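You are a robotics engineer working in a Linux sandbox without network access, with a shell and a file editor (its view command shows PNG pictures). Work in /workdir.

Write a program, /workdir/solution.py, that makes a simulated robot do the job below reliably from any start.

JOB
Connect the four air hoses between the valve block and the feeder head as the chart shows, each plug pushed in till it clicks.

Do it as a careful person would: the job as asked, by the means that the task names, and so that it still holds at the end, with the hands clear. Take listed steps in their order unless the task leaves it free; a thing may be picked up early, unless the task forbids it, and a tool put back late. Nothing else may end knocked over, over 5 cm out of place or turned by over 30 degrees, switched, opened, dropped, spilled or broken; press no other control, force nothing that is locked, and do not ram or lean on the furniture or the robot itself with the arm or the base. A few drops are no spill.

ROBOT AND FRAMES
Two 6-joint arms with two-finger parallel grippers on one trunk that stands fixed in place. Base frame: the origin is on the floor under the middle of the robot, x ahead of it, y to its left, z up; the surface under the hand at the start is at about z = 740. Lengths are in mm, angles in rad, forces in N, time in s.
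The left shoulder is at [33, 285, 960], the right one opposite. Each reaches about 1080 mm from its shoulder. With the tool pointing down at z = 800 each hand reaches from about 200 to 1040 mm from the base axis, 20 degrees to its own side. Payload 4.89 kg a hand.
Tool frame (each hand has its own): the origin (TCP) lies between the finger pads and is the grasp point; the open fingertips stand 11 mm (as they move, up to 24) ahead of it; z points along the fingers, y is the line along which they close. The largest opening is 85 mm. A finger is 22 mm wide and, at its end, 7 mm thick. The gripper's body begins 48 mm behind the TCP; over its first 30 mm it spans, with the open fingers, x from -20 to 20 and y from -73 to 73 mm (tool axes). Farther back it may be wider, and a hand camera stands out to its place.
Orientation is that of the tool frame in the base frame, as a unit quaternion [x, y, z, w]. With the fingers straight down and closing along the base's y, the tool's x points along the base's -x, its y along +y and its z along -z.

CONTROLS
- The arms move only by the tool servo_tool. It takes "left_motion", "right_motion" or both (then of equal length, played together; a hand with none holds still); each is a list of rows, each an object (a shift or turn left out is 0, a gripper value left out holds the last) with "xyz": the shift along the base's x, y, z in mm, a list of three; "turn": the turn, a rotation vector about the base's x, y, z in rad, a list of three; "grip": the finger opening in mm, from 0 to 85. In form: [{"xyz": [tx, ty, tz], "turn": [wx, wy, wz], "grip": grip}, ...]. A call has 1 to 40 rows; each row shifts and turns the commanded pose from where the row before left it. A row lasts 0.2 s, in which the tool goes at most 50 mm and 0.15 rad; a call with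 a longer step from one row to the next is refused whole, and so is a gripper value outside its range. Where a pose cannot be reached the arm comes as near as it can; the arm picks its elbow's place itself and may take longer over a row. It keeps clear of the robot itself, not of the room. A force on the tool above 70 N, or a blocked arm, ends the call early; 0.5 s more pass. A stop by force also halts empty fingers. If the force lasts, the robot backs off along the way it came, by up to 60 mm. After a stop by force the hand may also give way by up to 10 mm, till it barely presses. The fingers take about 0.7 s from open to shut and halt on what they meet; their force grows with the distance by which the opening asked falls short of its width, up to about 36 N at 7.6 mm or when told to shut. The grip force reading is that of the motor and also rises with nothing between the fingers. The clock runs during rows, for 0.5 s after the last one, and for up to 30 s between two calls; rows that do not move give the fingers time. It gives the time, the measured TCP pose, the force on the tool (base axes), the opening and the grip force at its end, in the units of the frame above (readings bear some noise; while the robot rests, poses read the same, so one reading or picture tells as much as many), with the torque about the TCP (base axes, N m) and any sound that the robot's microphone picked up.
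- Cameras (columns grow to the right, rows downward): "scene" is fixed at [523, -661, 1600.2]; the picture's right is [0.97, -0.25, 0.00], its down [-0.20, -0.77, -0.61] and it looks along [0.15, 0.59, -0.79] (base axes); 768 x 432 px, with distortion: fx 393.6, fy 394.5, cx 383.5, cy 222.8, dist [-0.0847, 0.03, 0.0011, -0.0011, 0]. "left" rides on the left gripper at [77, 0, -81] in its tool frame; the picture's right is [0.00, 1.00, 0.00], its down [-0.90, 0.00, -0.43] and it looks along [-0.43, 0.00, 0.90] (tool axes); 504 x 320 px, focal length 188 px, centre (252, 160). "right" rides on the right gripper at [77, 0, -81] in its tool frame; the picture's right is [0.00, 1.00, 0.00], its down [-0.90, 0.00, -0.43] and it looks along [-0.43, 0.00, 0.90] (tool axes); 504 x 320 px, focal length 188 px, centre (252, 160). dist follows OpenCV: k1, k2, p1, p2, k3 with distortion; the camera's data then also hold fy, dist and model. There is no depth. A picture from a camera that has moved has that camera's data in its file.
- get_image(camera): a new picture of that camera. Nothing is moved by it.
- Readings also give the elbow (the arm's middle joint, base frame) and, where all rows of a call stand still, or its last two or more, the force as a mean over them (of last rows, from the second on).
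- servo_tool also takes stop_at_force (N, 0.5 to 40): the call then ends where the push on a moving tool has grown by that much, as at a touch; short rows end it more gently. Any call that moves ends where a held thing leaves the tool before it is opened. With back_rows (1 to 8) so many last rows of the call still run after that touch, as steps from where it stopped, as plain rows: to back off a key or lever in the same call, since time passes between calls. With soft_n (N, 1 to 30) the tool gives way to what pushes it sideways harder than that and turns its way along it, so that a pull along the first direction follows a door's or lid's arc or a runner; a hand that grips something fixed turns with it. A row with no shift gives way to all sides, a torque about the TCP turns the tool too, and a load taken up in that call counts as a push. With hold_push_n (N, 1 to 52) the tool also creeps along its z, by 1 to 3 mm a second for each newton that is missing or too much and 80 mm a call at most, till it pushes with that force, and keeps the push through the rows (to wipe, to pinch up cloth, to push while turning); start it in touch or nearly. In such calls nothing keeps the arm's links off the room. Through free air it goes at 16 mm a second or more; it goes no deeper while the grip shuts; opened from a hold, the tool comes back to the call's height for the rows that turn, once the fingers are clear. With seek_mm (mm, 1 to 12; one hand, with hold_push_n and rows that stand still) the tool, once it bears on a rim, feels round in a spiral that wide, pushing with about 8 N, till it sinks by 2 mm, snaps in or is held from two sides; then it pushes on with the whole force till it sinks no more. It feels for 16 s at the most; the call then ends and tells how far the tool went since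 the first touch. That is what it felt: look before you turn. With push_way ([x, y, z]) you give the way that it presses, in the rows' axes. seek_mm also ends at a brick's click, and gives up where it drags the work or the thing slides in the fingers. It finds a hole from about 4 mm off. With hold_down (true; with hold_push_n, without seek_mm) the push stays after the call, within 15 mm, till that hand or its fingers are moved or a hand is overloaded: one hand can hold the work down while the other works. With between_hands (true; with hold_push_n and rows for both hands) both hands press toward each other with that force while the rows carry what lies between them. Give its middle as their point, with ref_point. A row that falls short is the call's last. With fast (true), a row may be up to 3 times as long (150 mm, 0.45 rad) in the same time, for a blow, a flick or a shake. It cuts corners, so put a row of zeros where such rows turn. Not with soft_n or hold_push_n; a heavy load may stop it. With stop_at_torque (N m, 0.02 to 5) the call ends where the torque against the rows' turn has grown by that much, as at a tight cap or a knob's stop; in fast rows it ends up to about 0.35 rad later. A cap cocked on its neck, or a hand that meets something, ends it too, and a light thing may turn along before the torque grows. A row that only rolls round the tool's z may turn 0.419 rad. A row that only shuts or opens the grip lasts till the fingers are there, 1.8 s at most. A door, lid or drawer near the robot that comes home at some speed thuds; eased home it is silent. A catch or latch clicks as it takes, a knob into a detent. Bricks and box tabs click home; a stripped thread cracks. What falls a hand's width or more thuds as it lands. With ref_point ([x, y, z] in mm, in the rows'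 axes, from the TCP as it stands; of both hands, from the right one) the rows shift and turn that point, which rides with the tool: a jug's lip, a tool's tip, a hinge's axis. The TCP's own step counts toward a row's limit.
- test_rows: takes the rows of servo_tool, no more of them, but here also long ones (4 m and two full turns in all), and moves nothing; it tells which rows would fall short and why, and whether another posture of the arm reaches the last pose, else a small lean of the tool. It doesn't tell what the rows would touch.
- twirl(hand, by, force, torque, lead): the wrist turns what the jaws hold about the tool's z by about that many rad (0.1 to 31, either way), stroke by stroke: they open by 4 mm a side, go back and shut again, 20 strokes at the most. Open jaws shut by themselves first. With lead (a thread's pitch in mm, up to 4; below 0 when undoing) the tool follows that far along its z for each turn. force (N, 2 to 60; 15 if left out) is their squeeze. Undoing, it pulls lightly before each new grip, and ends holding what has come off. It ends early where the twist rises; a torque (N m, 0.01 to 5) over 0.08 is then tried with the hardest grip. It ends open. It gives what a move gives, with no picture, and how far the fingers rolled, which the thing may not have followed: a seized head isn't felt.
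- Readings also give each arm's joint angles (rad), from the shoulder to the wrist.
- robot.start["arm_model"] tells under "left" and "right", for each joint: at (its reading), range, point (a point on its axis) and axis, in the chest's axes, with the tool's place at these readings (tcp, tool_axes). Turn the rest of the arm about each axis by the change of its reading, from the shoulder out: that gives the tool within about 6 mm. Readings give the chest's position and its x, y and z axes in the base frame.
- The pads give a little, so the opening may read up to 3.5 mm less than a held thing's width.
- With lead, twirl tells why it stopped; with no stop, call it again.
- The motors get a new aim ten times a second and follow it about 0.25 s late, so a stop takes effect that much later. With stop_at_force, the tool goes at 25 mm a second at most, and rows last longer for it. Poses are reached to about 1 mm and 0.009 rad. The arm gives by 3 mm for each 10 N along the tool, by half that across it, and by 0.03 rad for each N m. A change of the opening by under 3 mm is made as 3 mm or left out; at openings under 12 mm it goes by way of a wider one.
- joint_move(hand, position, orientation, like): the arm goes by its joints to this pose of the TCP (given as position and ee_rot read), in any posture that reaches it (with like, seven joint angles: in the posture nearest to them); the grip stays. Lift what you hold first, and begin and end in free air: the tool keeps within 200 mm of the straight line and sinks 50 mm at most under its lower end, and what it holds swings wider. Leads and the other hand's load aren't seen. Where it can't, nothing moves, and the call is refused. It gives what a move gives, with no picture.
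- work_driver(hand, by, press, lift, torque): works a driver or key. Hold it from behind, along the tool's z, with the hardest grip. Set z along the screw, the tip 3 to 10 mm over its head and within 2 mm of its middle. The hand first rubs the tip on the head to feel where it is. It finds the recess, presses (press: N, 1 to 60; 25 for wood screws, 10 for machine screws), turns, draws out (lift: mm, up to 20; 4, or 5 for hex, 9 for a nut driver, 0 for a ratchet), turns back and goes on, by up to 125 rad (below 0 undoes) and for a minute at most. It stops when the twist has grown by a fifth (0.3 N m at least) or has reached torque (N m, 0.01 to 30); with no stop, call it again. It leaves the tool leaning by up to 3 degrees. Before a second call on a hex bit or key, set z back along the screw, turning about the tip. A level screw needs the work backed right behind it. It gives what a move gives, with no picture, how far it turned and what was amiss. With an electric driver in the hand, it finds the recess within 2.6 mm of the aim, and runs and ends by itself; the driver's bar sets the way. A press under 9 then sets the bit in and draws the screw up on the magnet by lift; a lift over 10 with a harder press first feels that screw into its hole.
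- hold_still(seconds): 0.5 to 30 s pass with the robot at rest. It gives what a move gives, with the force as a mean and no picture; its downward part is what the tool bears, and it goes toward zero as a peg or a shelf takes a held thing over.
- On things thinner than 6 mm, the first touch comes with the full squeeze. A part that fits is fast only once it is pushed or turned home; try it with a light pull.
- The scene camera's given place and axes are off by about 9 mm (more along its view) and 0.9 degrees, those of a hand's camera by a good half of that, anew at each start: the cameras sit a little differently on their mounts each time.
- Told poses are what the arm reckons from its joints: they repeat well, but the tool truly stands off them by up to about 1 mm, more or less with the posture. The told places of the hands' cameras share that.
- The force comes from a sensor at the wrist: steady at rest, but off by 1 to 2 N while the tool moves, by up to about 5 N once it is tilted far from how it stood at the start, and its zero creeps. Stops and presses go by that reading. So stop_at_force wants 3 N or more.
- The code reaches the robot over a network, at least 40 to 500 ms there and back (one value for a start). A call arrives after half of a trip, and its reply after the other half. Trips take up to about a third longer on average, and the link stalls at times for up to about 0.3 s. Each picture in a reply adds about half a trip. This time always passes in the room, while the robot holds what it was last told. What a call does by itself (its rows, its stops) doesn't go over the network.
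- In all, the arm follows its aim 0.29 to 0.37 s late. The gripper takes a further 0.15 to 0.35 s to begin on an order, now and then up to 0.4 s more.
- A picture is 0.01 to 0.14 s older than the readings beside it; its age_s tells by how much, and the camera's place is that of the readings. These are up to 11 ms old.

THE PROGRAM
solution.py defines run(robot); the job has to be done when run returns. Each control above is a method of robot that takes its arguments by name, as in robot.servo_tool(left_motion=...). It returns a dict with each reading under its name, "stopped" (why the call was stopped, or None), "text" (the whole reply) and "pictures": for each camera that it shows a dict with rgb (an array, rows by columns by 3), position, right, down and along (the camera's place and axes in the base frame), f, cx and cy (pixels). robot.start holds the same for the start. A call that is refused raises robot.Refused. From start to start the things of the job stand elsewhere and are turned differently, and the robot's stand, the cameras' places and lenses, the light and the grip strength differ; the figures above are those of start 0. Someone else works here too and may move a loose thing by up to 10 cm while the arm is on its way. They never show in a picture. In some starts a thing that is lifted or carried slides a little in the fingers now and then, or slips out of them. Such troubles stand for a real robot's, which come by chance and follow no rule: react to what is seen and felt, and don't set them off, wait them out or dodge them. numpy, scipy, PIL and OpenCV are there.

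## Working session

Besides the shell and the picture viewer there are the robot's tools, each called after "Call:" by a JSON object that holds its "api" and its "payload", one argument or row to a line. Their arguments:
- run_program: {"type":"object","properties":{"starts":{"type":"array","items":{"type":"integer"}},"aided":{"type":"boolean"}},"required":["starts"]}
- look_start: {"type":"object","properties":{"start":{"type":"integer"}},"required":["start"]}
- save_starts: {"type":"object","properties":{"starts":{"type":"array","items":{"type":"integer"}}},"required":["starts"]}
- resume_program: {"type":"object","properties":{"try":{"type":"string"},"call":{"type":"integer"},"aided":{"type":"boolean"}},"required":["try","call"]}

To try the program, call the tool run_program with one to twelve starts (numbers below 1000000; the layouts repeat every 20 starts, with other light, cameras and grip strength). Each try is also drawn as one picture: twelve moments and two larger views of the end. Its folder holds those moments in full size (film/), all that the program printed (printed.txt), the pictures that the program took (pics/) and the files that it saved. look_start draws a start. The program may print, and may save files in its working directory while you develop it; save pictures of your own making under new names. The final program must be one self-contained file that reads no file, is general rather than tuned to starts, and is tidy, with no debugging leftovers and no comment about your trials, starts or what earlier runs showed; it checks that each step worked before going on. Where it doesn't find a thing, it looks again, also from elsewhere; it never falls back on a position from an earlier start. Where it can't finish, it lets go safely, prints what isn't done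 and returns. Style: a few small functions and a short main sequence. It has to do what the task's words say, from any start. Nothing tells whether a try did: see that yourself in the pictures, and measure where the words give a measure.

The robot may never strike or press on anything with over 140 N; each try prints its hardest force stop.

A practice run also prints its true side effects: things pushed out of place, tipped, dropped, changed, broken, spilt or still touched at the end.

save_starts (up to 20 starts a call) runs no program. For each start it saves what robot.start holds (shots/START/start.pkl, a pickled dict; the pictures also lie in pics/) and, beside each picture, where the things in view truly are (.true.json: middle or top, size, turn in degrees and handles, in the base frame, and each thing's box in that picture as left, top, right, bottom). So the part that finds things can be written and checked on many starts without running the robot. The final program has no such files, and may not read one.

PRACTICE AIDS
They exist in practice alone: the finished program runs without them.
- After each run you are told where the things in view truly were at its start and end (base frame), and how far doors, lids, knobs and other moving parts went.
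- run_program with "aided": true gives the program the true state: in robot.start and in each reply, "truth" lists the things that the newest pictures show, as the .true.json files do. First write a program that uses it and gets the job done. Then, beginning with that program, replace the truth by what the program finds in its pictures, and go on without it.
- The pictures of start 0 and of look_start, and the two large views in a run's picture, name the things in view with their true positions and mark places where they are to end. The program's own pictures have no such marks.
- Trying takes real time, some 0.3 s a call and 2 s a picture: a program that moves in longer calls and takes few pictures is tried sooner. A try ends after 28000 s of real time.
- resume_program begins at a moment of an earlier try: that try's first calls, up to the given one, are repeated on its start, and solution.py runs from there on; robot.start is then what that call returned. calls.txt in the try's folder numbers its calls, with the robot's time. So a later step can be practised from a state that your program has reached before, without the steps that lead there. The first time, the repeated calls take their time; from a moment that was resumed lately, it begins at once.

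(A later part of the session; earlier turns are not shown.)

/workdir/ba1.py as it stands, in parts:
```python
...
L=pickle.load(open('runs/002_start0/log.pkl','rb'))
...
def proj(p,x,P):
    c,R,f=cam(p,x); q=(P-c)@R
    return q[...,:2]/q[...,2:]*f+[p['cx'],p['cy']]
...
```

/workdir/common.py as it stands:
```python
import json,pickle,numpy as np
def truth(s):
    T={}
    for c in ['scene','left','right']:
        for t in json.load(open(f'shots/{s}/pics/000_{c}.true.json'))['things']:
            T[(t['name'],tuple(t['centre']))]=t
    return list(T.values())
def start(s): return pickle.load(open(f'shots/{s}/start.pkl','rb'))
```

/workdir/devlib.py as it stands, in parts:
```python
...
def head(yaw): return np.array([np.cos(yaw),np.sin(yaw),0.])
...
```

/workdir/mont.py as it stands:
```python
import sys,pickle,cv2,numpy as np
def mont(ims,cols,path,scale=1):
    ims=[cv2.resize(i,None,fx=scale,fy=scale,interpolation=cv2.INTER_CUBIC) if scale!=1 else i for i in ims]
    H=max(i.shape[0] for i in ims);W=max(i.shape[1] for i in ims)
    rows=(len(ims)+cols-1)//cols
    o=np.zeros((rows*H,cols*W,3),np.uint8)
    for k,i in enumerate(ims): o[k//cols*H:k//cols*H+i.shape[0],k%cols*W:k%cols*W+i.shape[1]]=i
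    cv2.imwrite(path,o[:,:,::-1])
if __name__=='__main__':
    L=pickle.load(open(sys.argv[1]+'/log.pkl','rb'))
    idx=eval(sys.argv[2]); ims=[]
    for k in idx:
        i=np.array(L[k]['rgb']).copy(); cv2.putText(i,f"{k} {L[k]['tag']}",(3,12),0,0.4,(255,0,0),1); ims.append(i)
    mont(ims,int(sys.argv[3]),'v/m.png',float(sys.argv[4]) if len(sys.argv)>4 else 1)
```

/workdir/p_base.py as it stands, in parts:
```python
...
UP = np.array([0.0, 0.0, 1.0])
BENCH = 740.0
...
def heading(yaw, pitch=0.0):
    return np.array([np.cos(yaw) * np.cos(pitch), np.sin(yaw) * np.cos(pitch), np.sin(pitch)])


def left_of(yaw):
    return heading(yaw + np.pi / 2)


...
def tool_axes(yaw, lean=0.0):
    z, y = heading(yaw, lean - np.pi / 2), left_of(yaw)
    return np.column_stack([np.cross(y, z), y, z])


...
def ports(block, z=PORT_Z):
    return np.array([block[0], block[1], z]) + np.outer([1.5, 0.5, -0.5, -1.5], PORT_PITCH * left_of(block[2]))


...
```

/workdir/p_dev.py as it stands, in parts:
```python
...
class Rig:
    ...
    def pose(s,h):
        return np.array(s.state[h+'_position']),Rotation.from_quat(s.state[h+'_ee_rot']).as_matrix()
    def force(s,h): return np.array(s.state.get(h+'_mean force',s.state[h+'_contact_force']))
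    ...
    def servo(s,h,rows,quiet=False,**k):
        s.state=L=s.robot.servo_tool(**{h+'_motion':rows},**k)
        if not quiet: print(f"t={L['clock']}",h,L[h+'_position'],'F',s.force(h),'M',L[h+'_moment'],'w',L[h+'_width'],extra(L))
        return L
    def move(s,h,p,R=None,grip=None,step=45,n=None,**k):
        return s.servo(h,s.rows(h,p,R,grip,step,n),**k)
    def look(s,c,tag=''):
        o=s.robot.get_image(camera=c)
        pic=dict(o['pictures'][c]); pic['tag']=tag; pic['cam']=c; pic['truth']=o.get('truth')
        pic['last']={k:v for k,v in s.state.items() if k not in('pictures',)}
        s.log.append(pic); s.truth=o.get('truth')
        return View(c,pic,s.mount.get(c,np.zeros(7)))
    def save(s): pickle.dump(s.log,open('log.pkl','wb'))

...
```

Call:
{"api": "resume_program", "payload": {
  "try": "runs/005_start2",
  "call": 38,
  "aided": true
}}

```text
start 2: the program ran to its end; ended at 301 s after 222 calls; force stops 0; side effects: air red hose b is still touched; picture: runs/008_start2/film.png
truly, at the start (base frame, mm): red hose middle [465.0, 86.0, 743.0]; red plug middle [522.0, -40.0, 747.0], turned -177.0 degrees; red plug middle [423.0, -45.0, 747.0], turned -177.0 degrees; yellow hose middle [458.0, -446.0, 743.0]; yellow plug middle [578.0, -379.0, 747.0], turned -82.0 degrees; yellow plug middle [592.0, -478.0, 747.0], turned -82.0 degrees; blue hose middle [658.0, 272.0, 743.0]; blue plug middle [796.0, 267.0, 747.0], turned -113.0 degrees; blue plug middle [757.0, 175.0, 747.0], turned -113.0 degrees; green hose middle [528.0, -283.0, 743.0]; green plug middle [438.0, -179.0, 747.0], turned 20.0 degrees; green plug middle [532.0, -145.0, 747.0], turned 20.0 degrees; valve block middle [631.0, 24.0, 801.0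], turned -80.0 degrees; feeder head middle [655.0, -197.0, 805.0], turned -90.0 degrees
truly, at the end (base frame, mm): red hose middle [432.0, 43.0, 756.0]; red plug middle [534.0, -16.0, 748.0], turned -137.0 degrees; red plug middle [551.0, 33.0, 793.0], turned -80.0 degrees; yellow hose middle [458.0, -446.0, 743.0]; yellow plug middle [578.0, -379.0, 747.0], turned -82.0 degrees; yellow plug middle [592.0, -478.0, 747.0], turned -82.0 degrees; blue hose middle [658.0, 272.0, 743.0]; blue plug middle [796.0, 267.0, 747.0], turned -113.0 degrees; green hose middle [528.0, -283.0, 743.0]; green plug middle [438.0, -179.0, 747.0], turned 20.0 degrees; green plug middle [532.0, -145.0, 747.0], turned 20.0 degrees; valve block middle [631.0, 24.0, 801.0], turned -80.0 degrees; feeder head middle [655.0, -197.0, 805.0], turned -90.0 degrees; hose chart middle [869.0, -103.0, 873.0], turned -85.0 degrees
(-2, 0, 0) <d-4 z786 t88 y-80> 0.8,-0.4,-1.8:3,0,1 | 0.9,-0.4,-1.7:10,1,2 | 1.2,-0.5,-1.7:15,1,3 | 1.8,-0.5,-1.7:19,1,4 | <d1 z786 t89 y-80>
(-1, 0, 0) <d-4 z787 t88 y-80> 1.4,-0.5,-0.6:2,0,1 | 3.9,-0.6,-0.6:6,-0,3 | 4.7,-0.9,-0.6:7,-2,2 | 5.9,-0.8,-1.1:9,0,3 | 6.6,-0.8,-0.8:13,-0,3 | 7.2,-0.8,-0.6:18,-0,4 | <d7 z786 t97 y-80>
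(0, 0, 0) <d-4 z788 t88 y-80> 2.1,0.2,0.1:1,-0,0 | 3.3,-0.4,0.1:4,-2,1 | 4.9,-0.4,0.1:6,-2,1 | 5.9,-0.2,-0.2:9,-2,2 | 8.5,-0.8,-0.1:6,-2,-0 | 9.0,-0.6,-0.1:10,-3,2 | 9.6,-0.5,-0.1:16,-2,3 | 10.4,-0.7,0.3:19,0,2 | <d9 z787 t94 y-80>
(1, 0, 0) <d-3 z790 t88 y-80> 2.0,-0.6,1.1:1,-0,-0 | 3.4,-0.4,1.0:4,-2,0 | 4.8,-0.7,0.9:7,-1,1 | 7.3,-0.6,1.4:6,-3,0 | 7.9,-0.5,1.3:9,-3,2 | 9.0,-0.7,1.6:12,-1,2 | 9.6,-0.6,1.2:16,-1,3 | <d10 z789 t87 y-80>
(2, 0, 0) <d-4 z790 t88 y-80> 1.5,-0.7,1.8:0,-0,0 | 4.0,-0.4,1.5:4,-1,-0 | 5.0,-0.4,1.5:7,-1,-0 | 7.1,-0.5,1.6:7,-0,-0 | 8.4,-0.7,1.8:10,-1,-0 | 8.7,-0.6,1.7:13,-1,0 | 9.2,-0.7,1.8:17,1,1 | <d9 z789 t86 y-80>
(3, 0, 0) <d-3 z791 t88 y-80> 1.5,-0.2,2.3:2,0,-1 | 3.7,-0.5,2.2:4,-1,-1 | 5.1,-0.2,2.0:7,-1,1 | 5.6,-0.3,2.2:9,-1,-0 | 7.9,-0.5,2.1:10,-1,-1 | 9.1,-0.4,2.1:12,-1,-0 | 9.7,-0.7,1.9:15,0,0 | 10.7,-0.8,2.0:19,-0,1 | <d10 z789 t87 y-80>
(1, 1.5, 0) <d-5 z788 t88 y-79> 1.2,1.5,0.4:4,-1,0 | 1.3,1.5,0.5:10,0,2 | 1.4,1.4,0.6:17,1,3 | <d1 z788 t87 y-79>
(1, -1.5, 0) <d-5 z789 t88 y-80> 1.3,-2.3,1.2:1,1,-0 | 3.2,-1.0,0.8:6,4,-0 | 4.9,-1.0,1.0:7,4,-0 | 7.5,-0.9,1.1:6,5,1 | 8.7,-0.9,0.9:9,5,0 | 9.3,-1.0,1.0:12,5,1 | 10.2,-1.2,1.0:17,6,3 | <d10 z789 t88 y-80>
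(1, 0, 3) <d-4 z789 t88 y-77> 1.4,0.2,0.6:-0,0,0 | 3.0,-0.3,1.0:6,-1,2 | 4.6,-0.2,0.9:7,-1,1 | 7.1,-0.4,0.9:5,-2,1 | 8.5,-0.5,0.9:9,-1,1 | 8.9,-0.5,0.9:12,-1,2 | 9.6,-0.6,0.9:16,-0,3 | <d10 z789 t88 y-77>
(1, 0, -3) <d-5 z789 t88 y-83> 1.4,0.1,0.8:-0,0,-0 | 4.1,-0.9,1.0:4,-2,0 | 4.8,-0.8,0.8:6,-2,0 | 6.5,-0.7,1.0:7,-2,1 | 8.2,-0.8,1.1:7,-3,1 | 8.8,-0.9,1.0:11,-3,2 | 9.6,-0.8,1.1:15,-2,3 | 9.9,-0.9,1.2:20,-1,3 | <d10 z789 t87 y-83>
(4, 0, 0) <d-3 z792 t88 y-80> 0.1,0.0,3.8:5,1,1 | 0.3,0.0,4.1:13,3,2 | 0.4,-0.0,4.0:16,3,3 | <d1 z792 t88 y-80>
```

```bash
cd /workdir; cat > m2.py <<'E'
exec(open('ba1.py').read().split("B=[(773")[0])
from mont import mont
X={'right':np.array([-1.811,0.4734,-0.1136,-0.0003,0.0019,0.0033,0.0048]),'left':np.array([3.2312,-3.506,-2.0208,-0.0005,-0.0127,-0.006,0.0025])}
V=[733.0,87.3,0.181];F=[713.0,-139.5,-0.4624]
def rect(k,b,kind,off):
    p=L[k]; n=head(b[2]); l=np.cross(UP,n); o=np.array([b[0],b[1],740])
    if kind=='front':
        u,v=np.meshgrid(np.arange(120,-120,-1/3),np.arange(140,-10,-1/3)); P=o+off*n+u[...,None]*l+v[...,None]*UP
    else:
        u,v=np.meshgrid(np.arange(120,-120,-1/3),np.arange(100,-20,-1/3)); P=o+v[...,None]*n+u[...,None]*l+off*UP
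    q=proj(p,X[p['cam']],P).astype(np.float32)
    im=cv2.remap(np.array(p['rgb']),q[...,0],q[...,1],cv2.INTER_CUBIC)
    for t in range(0,720,60): cv2.line(im,(t,0),(t,12),(255,0,0))
    for t in range(0,450,60): cv2.line(im,(0,t),(12,t),(255,0,0)); cv2.line(im,(350,t),(370,t),(255,0,0)); cv2.putText(im,str((140 if kind=='front' else 100)-t//3),(14,t+5),0,.4,(255,0,0))
    return im
mont([rect(1,V,'front',0),rect(9,F,'front',0),rect(16,F,'top',85),rect(16,F,'top',129)],2,'v/m.png')
E
python3 m2.py; python3 - <<'E'
import cv2,numpy as np,sys
sys.path.insert(0,'/workdir')
from common import *
from mont import mont
ims=[]
for s,box in ((3,(170,0,380,230)),(6,(370,0,580,230)),(14,(100,40,420,270))):
    im=np.array(start(s)['pictures']['scene']['rgb'])[box[1]:box[3],box[0]:box[2]]
    ims.append((255*(im/255.)**0.6).astype(np.uint8))
cv2.imwrite('/workdir/v/g.png',cv2.resize(np.hstack(ims),None,fx=2,fy=2,interpolation=cv2.INTER_CUBIC)[:,:,::-1])
E
```

```text
(no output)
```

View /workdir/v/m.png

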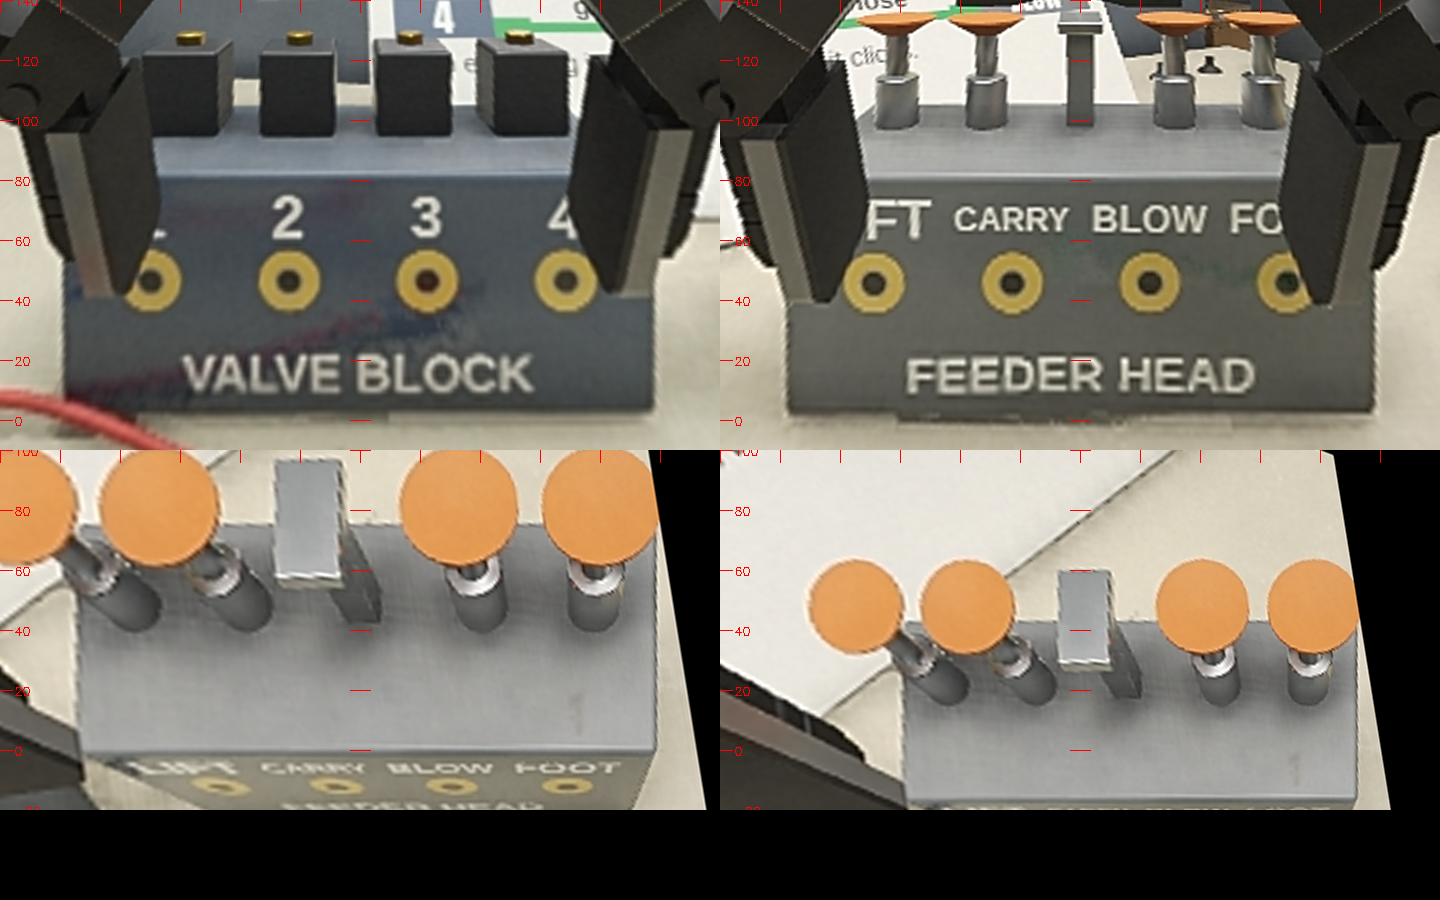

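View /workdir/v/g.png

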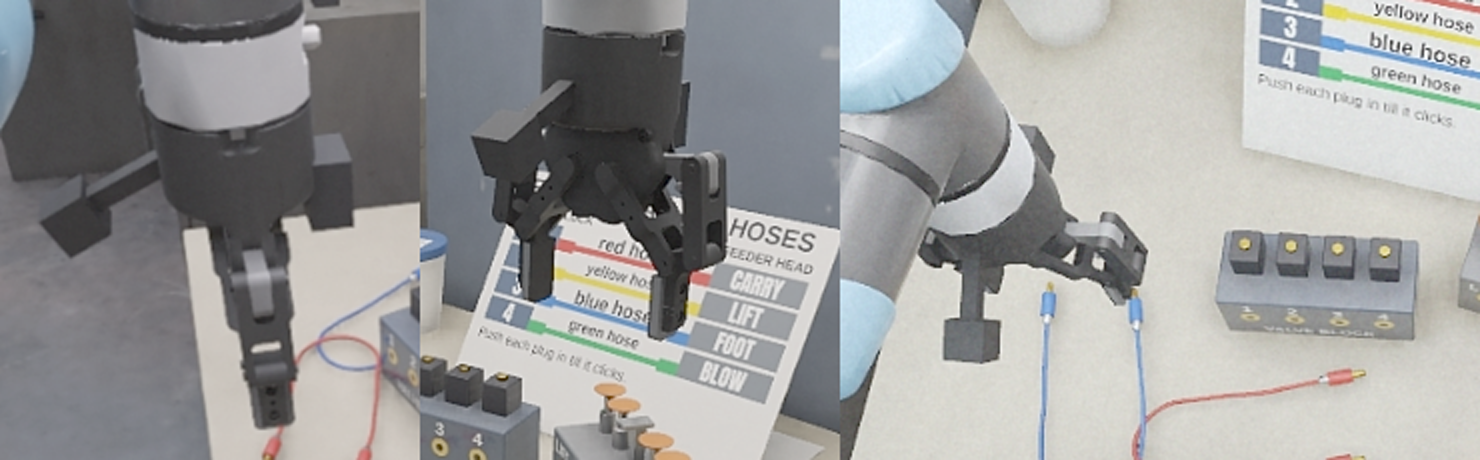

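```bash
cd /workdir; cat > exp7.py <<'E'
def run(robot):
    rig=Rig(robot); H='left'; O='right'
    try:
        b=[591.293, 18.038, 0.174]
        t=np.radians(15); n=heading(b[2]); l=left_of(b[2]); P=ports(b,788.2)[1]-0.6*l; R=tool_axes(b[2],t); G=-19.6*R[:,2]
        A=np.array([n,l,UP])
        def tr(tag):
            rig.look(H,tag); print(tag,[(t['centre'],t['tilt'],t['yaw']) for t in rig.truth if t['name'] in('red plug','valve block') and t['centre'][2]>760])
        def push(steps,fmax,off,after=0):
            f0=rig.force(H); out=[]; heard=False
            for d in steps:
                o=rig.servo(H,[{'xyz':(n*d).tolist()},{},{}],quiet=True)
                q=A@(rig.pose(H)[0]-G+off*n-P); f=A@(rig.force(H)-f0)
                out.append(f"{q[0]:.1f},{q[2]:.1f}:{-f[0]:.0f},{f[1]:.0f},{f[2]:.0f},h{rig.force(O)@n:.0f}{o.get('heard','')}")
                if (o.get('heard') and not after) or -f[0]>fmax: break
            print(' | '.join(out))
        rig.move(H,P-31*n+G,R,step=20,quiet=True); rig.move(H,P-30*n+G,R,quiet=True); tr('pre')
        push([2]*14,15,27); tr('stage1')
        rig.servo(H,[{'xyz':(n*(rig.force(H)@n)*0.3).tolist()}],quiet=True)
        rig.servo(H,[{'grip':24}],quiet=True); tr('open')
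        Rh=Rotation.from_rotvec(n*np.radians(35)).as_matrix()@tool_axes(b[2])
        tip=P+96*n-40*l; tip[2]=BENCH+66; tcp=tip-23.5*Rh[:,2]
        rows=rig.rows(O,tcp+150*UP-60*l,Rh,grip=0); print(robot.test_rows(right_motion=rows)['text'])
        rig.servo(O,rows); rig.move(O,tcp+60*UP,Rh)
        print(robot.test_rows(right_motion=rig.rows(O,tcp+60*l,Rh,step=10))['text'])
        rig.move(O,tcp,Rh,stop_at_force=8)
        rig.servo(O,[{'xyz':(-n*3).tolist()}]*5,stop_at_force=6); print('rear',(rig.pose(O)[0]+23.5*Rh[:,2]-P)@n-11)
        rig.look('scene'); rig.look(O)
        rig.move(H,P-44*n+G-2*UP,R,quiet=True)
        rig.servo(H,[{'grip':0}]); tr('behind')
        push([2]*24,50,51.5,after=1); tr('stage2')
        rig.look('scene')
    finally:
        rig.save()
E
(cat p_base.py p_dev.py; cat exp7.py) > solution.py
```

```text
(no output)
```

Call:
{"api": "resume_program", "payload": {
  "try": "runs/005_start2",
  "call": 38,
  "aided": true
}}

```text
start 2: the program ran to its end; ended at 106 s after 47 calls; force stops 0; side effects: air valves is still touched; air red hose b is still touched; picture: runs/009_start2/film.png
truly, at the start (base frame, mm): red hose middle [465.0, 86.0, 743.0]; red plug middle [522.0, -40.0, 747.0], turned -177.0 degrees; red plug middle [423.0, -45.0, 747.0], turned -177.0 degrees; yellow hose middle [458.0, -446.0, 743.0]; yellow plug middle [578.0, -379.0, 747.0], turned -82.0 degrees; yellow plug middle [592.0, -478.0, 747.0], turned -82.0 degrees; blue hose middle [658.0, 272.0, 743.0]; blue plug middle [796.0, 267.0, 747.0], turned -113.0 degrees; blue plug middle [757.0, 175.0, 747.0], turned -113.0 degrees; green hose middle [528.0, -283.0, 743.0]; green plug middle [438.0, -179.0, 747.0], turned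 20.0 degrees; green plug middle [532.0, -145.0, 747.0], turned 20.0 degrees; valve block middle [631.0, 24.0, 801.0], turned -80.0 degrees; feeder head middle [655.0, -197.0, 805.0], turned -90.0 degrees
truly, at the end (base frame, mm): red hose middle [464.0, 57.0, 753.0]; red plug middle [525.0, -37.0, 748.0], turned -159.0 degrees; red plug middle [588.0, 41.0, 787.0], turned -82.0 degrees; yellow hose middle [458.0, -446.0, 743.0]; yellow plug middle [578.0, -379.0, 747.0], turned -82.0 degrees; yellow plug middle [592.0, -478.0, 747.0], turned -82.0 degrees; blue hose middle [658.0, 272.0, 743.0]; green hose middle [528.0, -283.0, 743.0]; green plug middle [438.0, -179.0, 747.0], turned 20.0 degrees; green plug middle [532.0, -145.0, 747.0], turned 20.0 degrees; valve block middle [640.0, 24.0, 801.0], turned -84.0 degrees; hose chart middle [869.0, -103.0, 873.0], turned -85.0 degrees; feeder head middle [655.0, -197.0, 805.0], turned -90.0 degrees
pre [([560.0, 35.0, 788.0], 90, -80.0), ([631.0, 24.0, 801.0], 0, -80.0)]
-1.5,-0.0:0,-0,0,h-0 | -0.1,-0.0:0,0,-0,h-0 | 2.0,0.4:1,0,-1,h-0 | 3.5,-0.1:3,1,-1,h-0 | 5.1,-0.1:7,0,0,h-0 | 7.2,-0.0:6,0,-1,h-0 | 8.2,-0.2:8,2,1,h-0 | 9.1,-0.1:12,2,0,h-0 | 9.8,-0.0:16,2,2,h-0
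stage1 [([573.0, 37.0, 788.0], 90, -80.0), ([631.0, 24.0, 801.0], 0, -80.0)]
open [([573.0, 37.0, 788.0], 90, -80.0), ([631.0, 24.0, 801.0], 0, -80.0)]
every row is in reach
t=71.7 right [701.9, -54.2, 974.6] F [ 2.1 -1.1  0.2] M [0.1, 0.23, 0.16] w 0.0 []
t=73.2 right [690.5, 3.7, 885.8] F [ 2.1 -1.2  0.1] M [0.11, 0.25, 0.15] w 0.0 []
every row is in reach
t=76.6 right [691.6, 4.5, 825.5] F [ 2.2 -1.3  0.5] M [0.08, 0.26, 0.18] w 0.0 []
t=78.1 right [686.3, 3.1, 824.6] F [ 3.1 -1.2  0.6] M [0.11, 0.26, 0.15] w 0.0 ["stopped in row 4 (right hand): the force on the tool changed by as much as was asked; the commanded pose now lies on the row's line, as far along as the tool got"]
rear 79.9862927764861
t=80.8 left [539.2, 31.2, 805.5] F [ 0.85  0.46 -0.56] M [-0.03, 0.08, -0.05] w 10.2 []
behind [([573.0, 37.0, 788.0], 90, -80.0), ([631.0, 24.0, 801.0], 0, -80.0)]
7.7,-1.5:4,-0,1,h3 | 7.8,-1.6:10,1,1,h3 | 8.0,-2.8:15,1,1,h3 | 8.3,-3.2:18,1,1,h4 | 9.8,-3.5:22,1,1,h4 | 11.0,-3.7:24,3,0,h4 | 15.6,-3.0:18,2,0,h6snap | 15.8,-2.9:22,3,1,h6 | 15.9,-2.8:28,4,2,h7 | 17.7,-2.5:29,5,2,h9 | 18.9,-2.6:32,7,3,h12 | 19.0,-2.6:35,6,3,h12 | 20.8,-2.9:37,7,4,h16 | 20.9,-3.0:41,7,5,h17 | 23.2,-3.1:42,8,5,h22 | 24.8,-3.2:45,8,6,h25 | 26.2,-3.2:49,10,7,h27 | 26.3,-3.1:51,10,5,h28
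stage2 [([588.0, 41.0, 787.0], 92, -82.0), ([640.0, 24.0, 801.0], 0, -84.0)]
```

Call:
{"api": "save_starts", "payload": {
  "starts": [23,25,26,28,33,38,43,45,46,48,53,58,30,31]
}}

```text
shots/23: start.pkl, pics/000_scene.true.json, pics/000_right.true.json, pics/000_left.true.json
shots/25: start.pkl, pics/000_scene.true.json, pics/000_right.true.json, pics/000_left.true.json
shots/26: start.pkl, pics/000_scene.true.json, pics/000_right.true.json, pics/000_left.true.json
shots/28: start.pkl, pics/000_scene.true.json, pics/000_right.true.json, pics/000_left.true.json
shots/33: start.pkl, pics/000_scene.true.json, pics/000_right.true.json, pics/000_left.true.json
shots/38: start.pkl, pics/000_scene.true.json, pics/000_right.true.json, pics/000_left.true.json
shots/43: start.pkl, pics/000_scene.true.json, pics/000_right.true.json, pics/000_left.true.json
shots/45: start.pkl, pics/000_scene.true.json, pics/000_right.true.json, pics/000_left.true.json
shots/46: start.pkl, pics/000_scene.true.json, pics/000_right.true.json, pics/000_left.true.json
shots/48: start.pkl, pics/000_scene.true.json, pics/000_right.true.json, pics/000_left.true.json
shots/53: start.pkl, pics/000_scene.true.json, pics/000_right.true.json, pics/000_left.true.json
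shots/58: start.pkl, pics/000_scene.true.json, pics/000_right.true.json, pics/000_left.true.json
shots/30: start.pkl, pics/000_scene.true.json, pics/000_right.true.json, pics/000_left.true.json
shots/31: start.pkl, pics/000_scene.true.json, pics/000_right.true.json, pics/000_left.true.json
```

```bash
cd /workdir; python3 - <<'E'
from common import *
import os,cv2
from mont import mont
B={}
for s in sorted(map(int,os.listdir('shots'))):
    for t in truth(s):
        if t['name'] in('valve block','feeder head'): B.setdefault(s,{})[t['name'][0]]=(*t['centre'][:2],t['yaw'])
for s in sorted(B,key=lambda s:(s%20,s)):
    if s>=20 or s in(3,5,6,8,13,18,10,11): print(s,B[s],start(s)['left_position'],sorted([tuple(t['centre'][:2]) for t in truth(s) if t['name']=='red plug']))
mont([np.array(start(s)['pictures']['scene']['rgb']) for s in (30,31,26,33)],2,'v/m.png')
E
```

```text
3 {'v': (703.0, 98.0, -72.0)} [545.5, 130.1, 1106.1] [(493.0, 69.0), (585.0, 29.0)]
23 {'f': (782.0, -142.0, -86.0), 'v': (703.0, 97.0, -72.0)} [570.6, 218.5, 1105.4] [(493.0, 69.0), (585.0, 28.0)]
43 {'v': (703.0, 98.0, -72.0), 'f': (782.0, -142.0, -86.0)} [615.0, 233.3, 1056.6] [(493.0, 69.0), (585.0, 29.0)]
5 {'v': (785.0, 262.0, -70.0)} [666.5, 424.2, 1072.0] [(533.0, 161.0), (630.0, 184.0)]
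25 {'v': (785.0, 262.0, -70.0), 'f': (770.0, 21.0, -85.0)} [637.5, 329.1, 1102.6] [(533.0, 161.0), (630.0, 184.0)]
45 {'f': (770.0, 21.0, -85.0), 'v': (785.0, 262.0, -70.0)} [606.2, 410.1, 1106.1] [(533.0, 161.0), (630.0, 184.0)]
6 {'f': (843.0, -40.0, -122.0)} [495.0, 262.6, 1087.4] [(602.0, 198.0), (692.0, 164.0)]
26 {'v': (833.0, 195.0, -78.0)} [674.8, 365.5, 1076.0] [(602.0, 198.0), (692.0, 164.0)]
46 {'f': (843.0, -40.0, -122.0)} [507.1, 239.7, 1149.4] [(602.0, 198.0), (692.0, 164.0)]
8 {'v': (711.0, 245.0, -88.0)} [580.5, 425.7, 1115.0] [(527.0, 159.0), (627.0, 166.0)]
28 {'f': (759.0, 19.0, -83.0), 'v': (711.0, 245.0, -88.0)} [492.3, 267.9, 1131.2] [(527.0, 159.0), (627.0, 166.0)]
48 {'f': (759.0, 19.0, -83.0), 'v': (711.0, 245.0, -88.0)} [510.1, 389.8, 1156.1] [(527.0, 159.0), (627.0, 166.0)]
10 {'v': (662.0, 93.0, -90.0), 'f': (774.0, -82.0, -85.0)} [649.5, 270.8, 1108.6] [(488.0, 121.0), (585.0, 98.0)]
30 {'v': (662.0, 93.0, -90.0), 'f': (774.0, -82.0, -85.0)} [528.6, 189.2, 1099.3] [(488.0, 121.0), (585.0, 98.0)]
11 {'v': (734.0, 150.0, -94.0), 'f': (715.0, -76.0, -94.0)} [574.9, 234.6, 1155.5] [(540.0, 130.0), (640.0, 132.0)]
31 {'f': (715.0, -76.0, -94.0), 'v': (734.0, 150.0, -94.0)} [566.7, 315.0, 1077.7] [(540.0, 130.0), (640.0, 132.0)]
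33 {'f': (821.0, -103.0, -101.0)} [533.4, 173.9, 1159.4] [(592.0, 121.0), (688.0, 92.0)]
53 {'f': (821.0, -102.0, -101.0)} [599.3, 310.8, 1150.9] [(592.0, 121.0), (688.0, 92.0)]
18 {'v': (689.0, 152.0, -63.0)} [523.4, 201.3, 1088.3] [(498.0, -37.0), (597.0, -21.0)]
38 {'f': (716.0, -101.0, -93.0), 'v': (689.0, 152.0, -63.0)} [511.3, 229.2, 1154.4] [(498.0, -37.0), (597.0, -21.0)]
58 {'v': (689.0, 153.0, -63.0), 'f': (716.0, -101.0, -93.0)} [519.5, 210.0, 1057.0] [(498.0, -36.0), (597.0, -20.0)]
```

View /workdir/v/m.png

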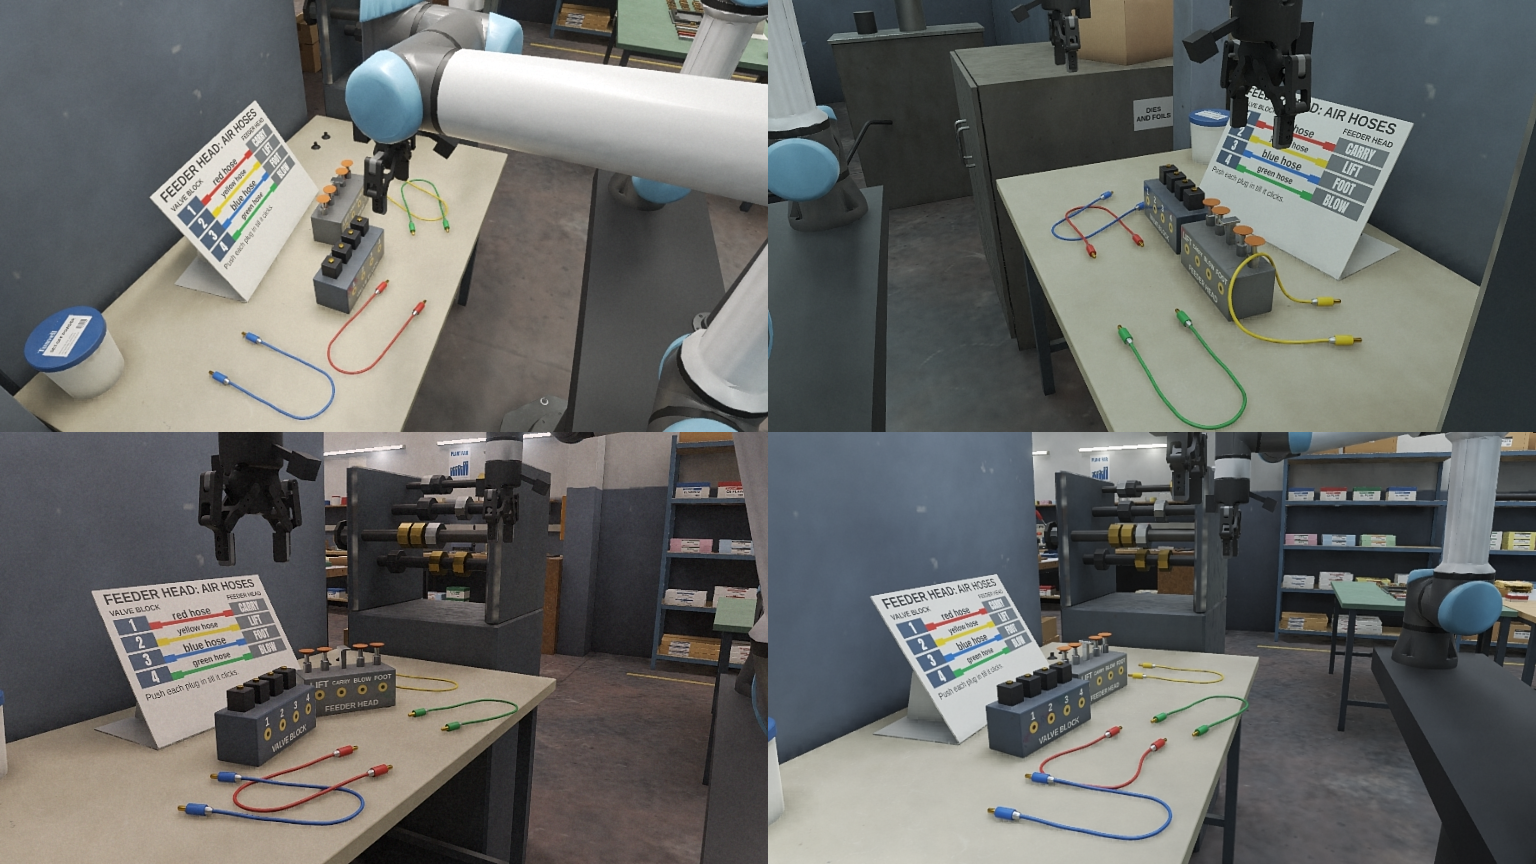

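```bash
cd /workdir; cat > lay.py <<'E'
from common import *
import os,cv2
from p_base import *
def layouts():
    B={};P={}
    for s in sorted(map(int,os.listdir('shots'))):
        for t in truth(s):
            if t['name'] in('valve block','feeder head'):
                a=np.radians(t['yaw']+90); c=np.array(t['centre'][:2])-40*heading(a)[:2]
                B.setdefault(s%20,{})[t['name'][0]]=np.array([*c,a])
    return B
if __name__=='__main__':
    B=layouts()
    from mont import mont
    ims=[]
    for s in range(20):
        im=np.full((240,380,3),255,np.uint8); px=lambda p:(int(190-(p[1]-30)/3),int(240-(p[0]-340)/3))
        txt=''
        for k,b in B[s].items():
            n=heading(b[2]);l=left_of(b[2]);o=np.array([*b[:2],0])
            cv2.polylines(im,[np.array([px(o+u*l+v*n) for u,v in((100,0),(100,80),(-100,80),(-100,0))])],True,(0,0,0))
            for p in ports(b): cv2.line(im,px(p),px(p-50*n),(150,150,150))
        for t in truth(s):
            if 'plug' in t['name']:
                h=heading(np.radians(t['yaw']+90)); c=np.array(t['centre'])
                col={'r':(255,0,0),'g':(0,160,0),'b':(0,0,255),'y':(220,190,0)}[t['name'][0]]
                cv2.line(im,px(c+24*h),px(c-24*h),col,4); cv2.line(im,px(c),px(c-150*h),col,1)
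        cv2.putText(im,str(s),(5,20),0,.6,(0,0,0),2); ims.append(im)
        if len(B[s])==2:
            v,f=B[s]['v'],B[s]['f']
            def clear(p,a,b):
                n=heading(b[2]);l=left_of(b[2]);o=np.array([*b[:2],0]); out=[]
                for d in(13,35,60,110):
                    q=p-d*heading(a)-o; out.append(int(np.hypot(max(abs(q@l)-100,0),max(abs(q@n-40)-40,0))))
                return out
            V,F=ports(v),ports(f)
            print(s,'V4',clear(V[3],v[2],f),'LIFT',clear(F[0],f[2],v),'L->FOOT',int(np.hypot(*(F[3][:2]-[60,420]))),'R->V2',int(np.hypot(*(V[1][:2]-[60,-420]))),'spans',[int(np.linalg.norm(V[i]-F[j])) for i,j in((0,1),(1,0),(2,3),(3,2))])
    mont(ims,4,'v/m.png')
E
python3 lay.py
```

```text
0 V4 [72, 79, 93, 131] LIFT [63, 63, 71, 105] L->FOOT 878 R->V2 854 spans [274, 188, 271, 184]
1 V4 [80, 94, 113, 150] LIFT [47, 34, 34, 67] L->FOOT 731 R->V2 894 spans [259, 179, 248, 162]
2 V4 [50, 60, 79, 122] LIFT [47, 54, 71, 113] L->FOOT 882 R->V2 699 spans [261, 169, 261, 169]
3 V4 [86, 98, 115, 156] LIFT [72, 69, 73, 100] L->FOOT 934 R->V2 797 spans [289, 199, 287, 196]
4 V4 [83, 100, 121, 166] LIFT [60, 61, 63, 90] L->FOOT 861 R->V2 831 spans [279, 189, 279, 189]
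5 V4 [58, 52, 46, 60] LIFT [98, 116, 138, 184] L->FOOT 824 R->V2 968 spans [272, 184, 278, 192]
6 V4 [83, 99, 117, 152] LIFT [45, 30, 26, 59] L->FOOT 868 R->V2 963 spans [256, 178, 242, 157]
7 V4 [96, 113, 134, 180] LIFT [59, 51, 44, 62] L->FOOT 785 R->V2 854 spans [277, 192, 270, 182]
8 V4 [76, 91, 110, 154] LIFT [63, 65, 72, 104] L->FOOT 819 R->V2 918 spans [279, 188, 280, 189]
9 V4 [72, 83, 101, 141] LIFT [53, 49, 55, 90] L->FOOT 713 R->V2 844 spans [267, 183, 262, 174]
10 V4 [116, 138, 163, 213] LIFT [17, 12, 14, 19] L->FOOT 890 R->V2 776 spans [250, 169, 253, 174]
11 V4 [58, 65, 81, 121] LIFT [60, 69, 85, 127] L->FOOT 829 R->V2 871 spans [272, 180, 272, 180]
12 V4 [72, 87, 107, 151] LIFT [60, 64, 72, 106] L->FOOT 931 R->V2 832 spans [276, 184, 277, 186]
14 V4 [91, 106, 125, 168] LIFT [69, 64, 63, 86] L->FOOT 894 R->V2 819 spans [287, 198, 284, 193]
15 V4 [69, 74, 85, 121] LIFT [74, 85, 102, 144] L->FOOT 831 R->V2 891 spans [284, 192, 283, 191]
16 V4 [105, 124, 147, 194] LIFT [51, 46, 41, 48] L->FOOT 897 R->V2 789 spans [275, 190, 269, 182]
17 V4 [44, 51, 68, 111] LIFT [48, 59, 77, 121] L->FOOT 799 R->V2 835 spans [256, 165, 256, 166]
18 V4 [67, 62, 67, 97] LIFT [81, 91, 107, 146] L->FOOT 848 R->V2 819 spans [277, 188, 282, 195]
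19 V4 [66, 78, 97, 140] LIFT [56, 57, 67, 104] L->FOOT 876 R->V2 887 spans [273, 182, 272, 180]
```

View /workdir/v/m.png

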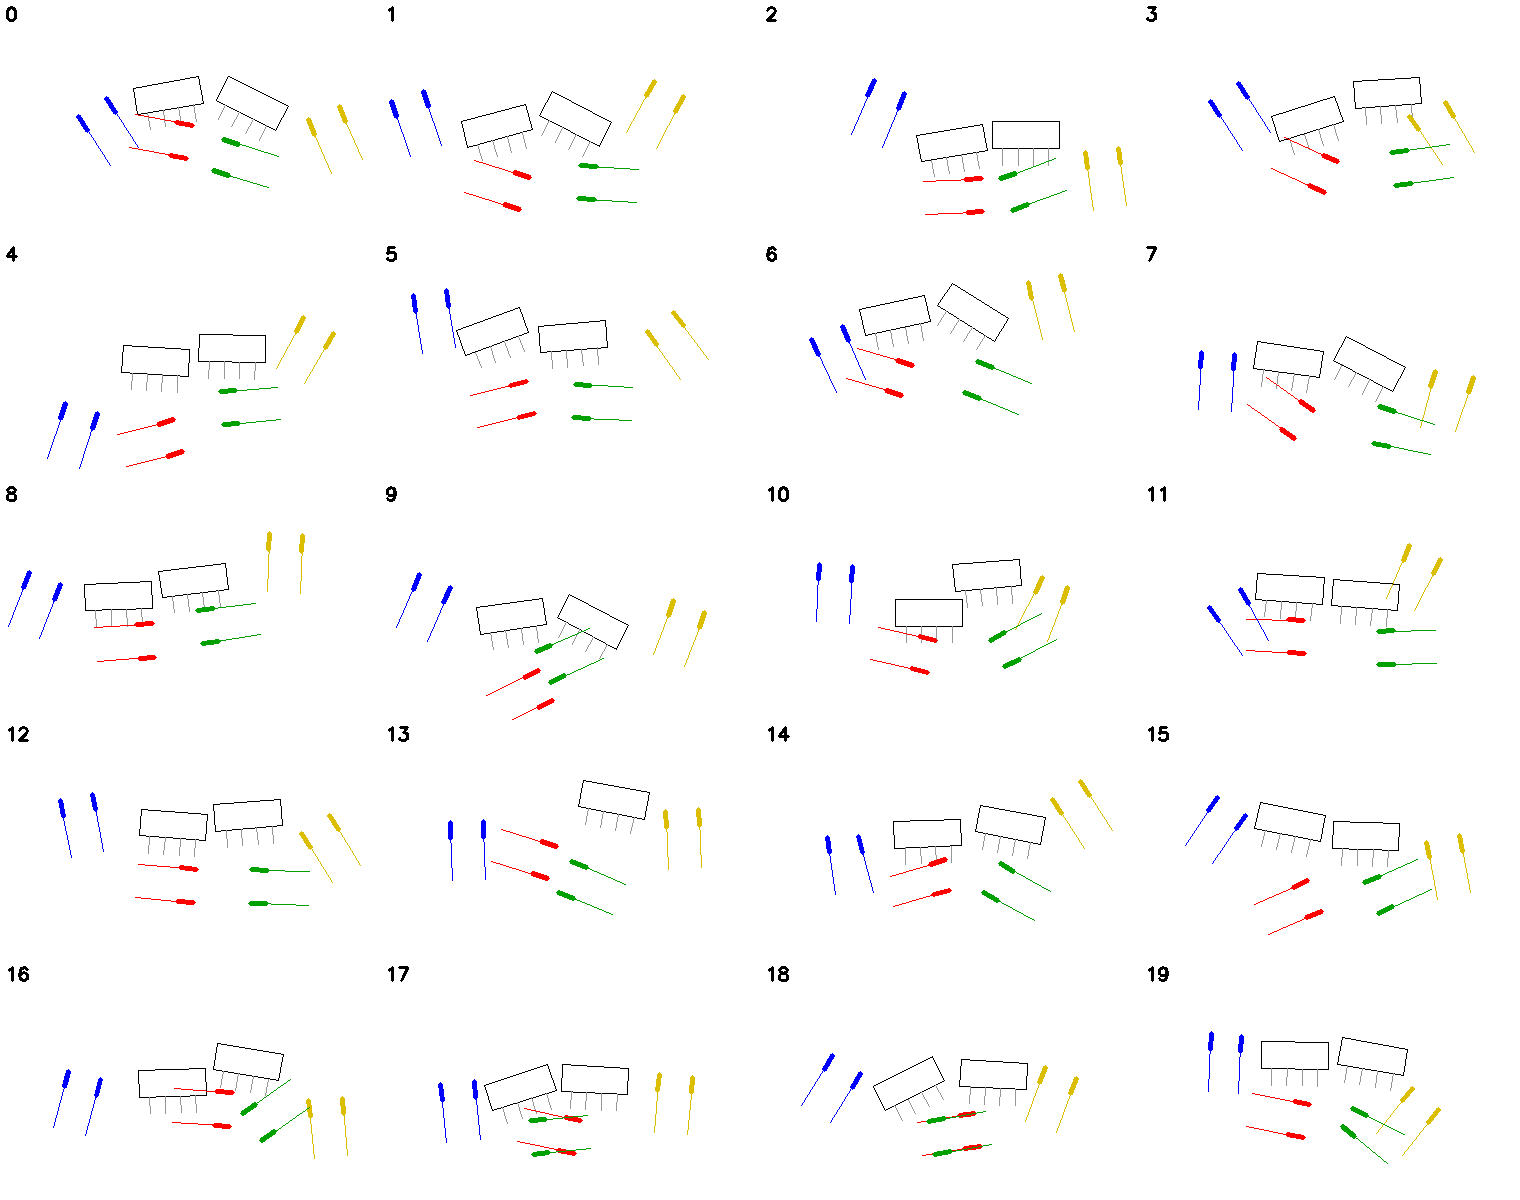

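```bash
cd /workdir; python3 - <<'E'
import pickle,numpy as np,cv2
from mont import mont
ims=[]
for tag in('grip','pre','pre2'):
  for s in (1,2,5,8):
    L=pickle.load(open(f'runs/005_start{s}/log.pkl','rb'))
    P=[p for p in L if p['tag']==tag]
    for p in P[(1 if s==1 else 0):][: (1 if s in(1,) else 2)]:
        ims.append(np.array(p['rgb'])[160:260,222:282])
mont(ims,7,'v/m.png',3.6)
E
```

```text
(no output)
```

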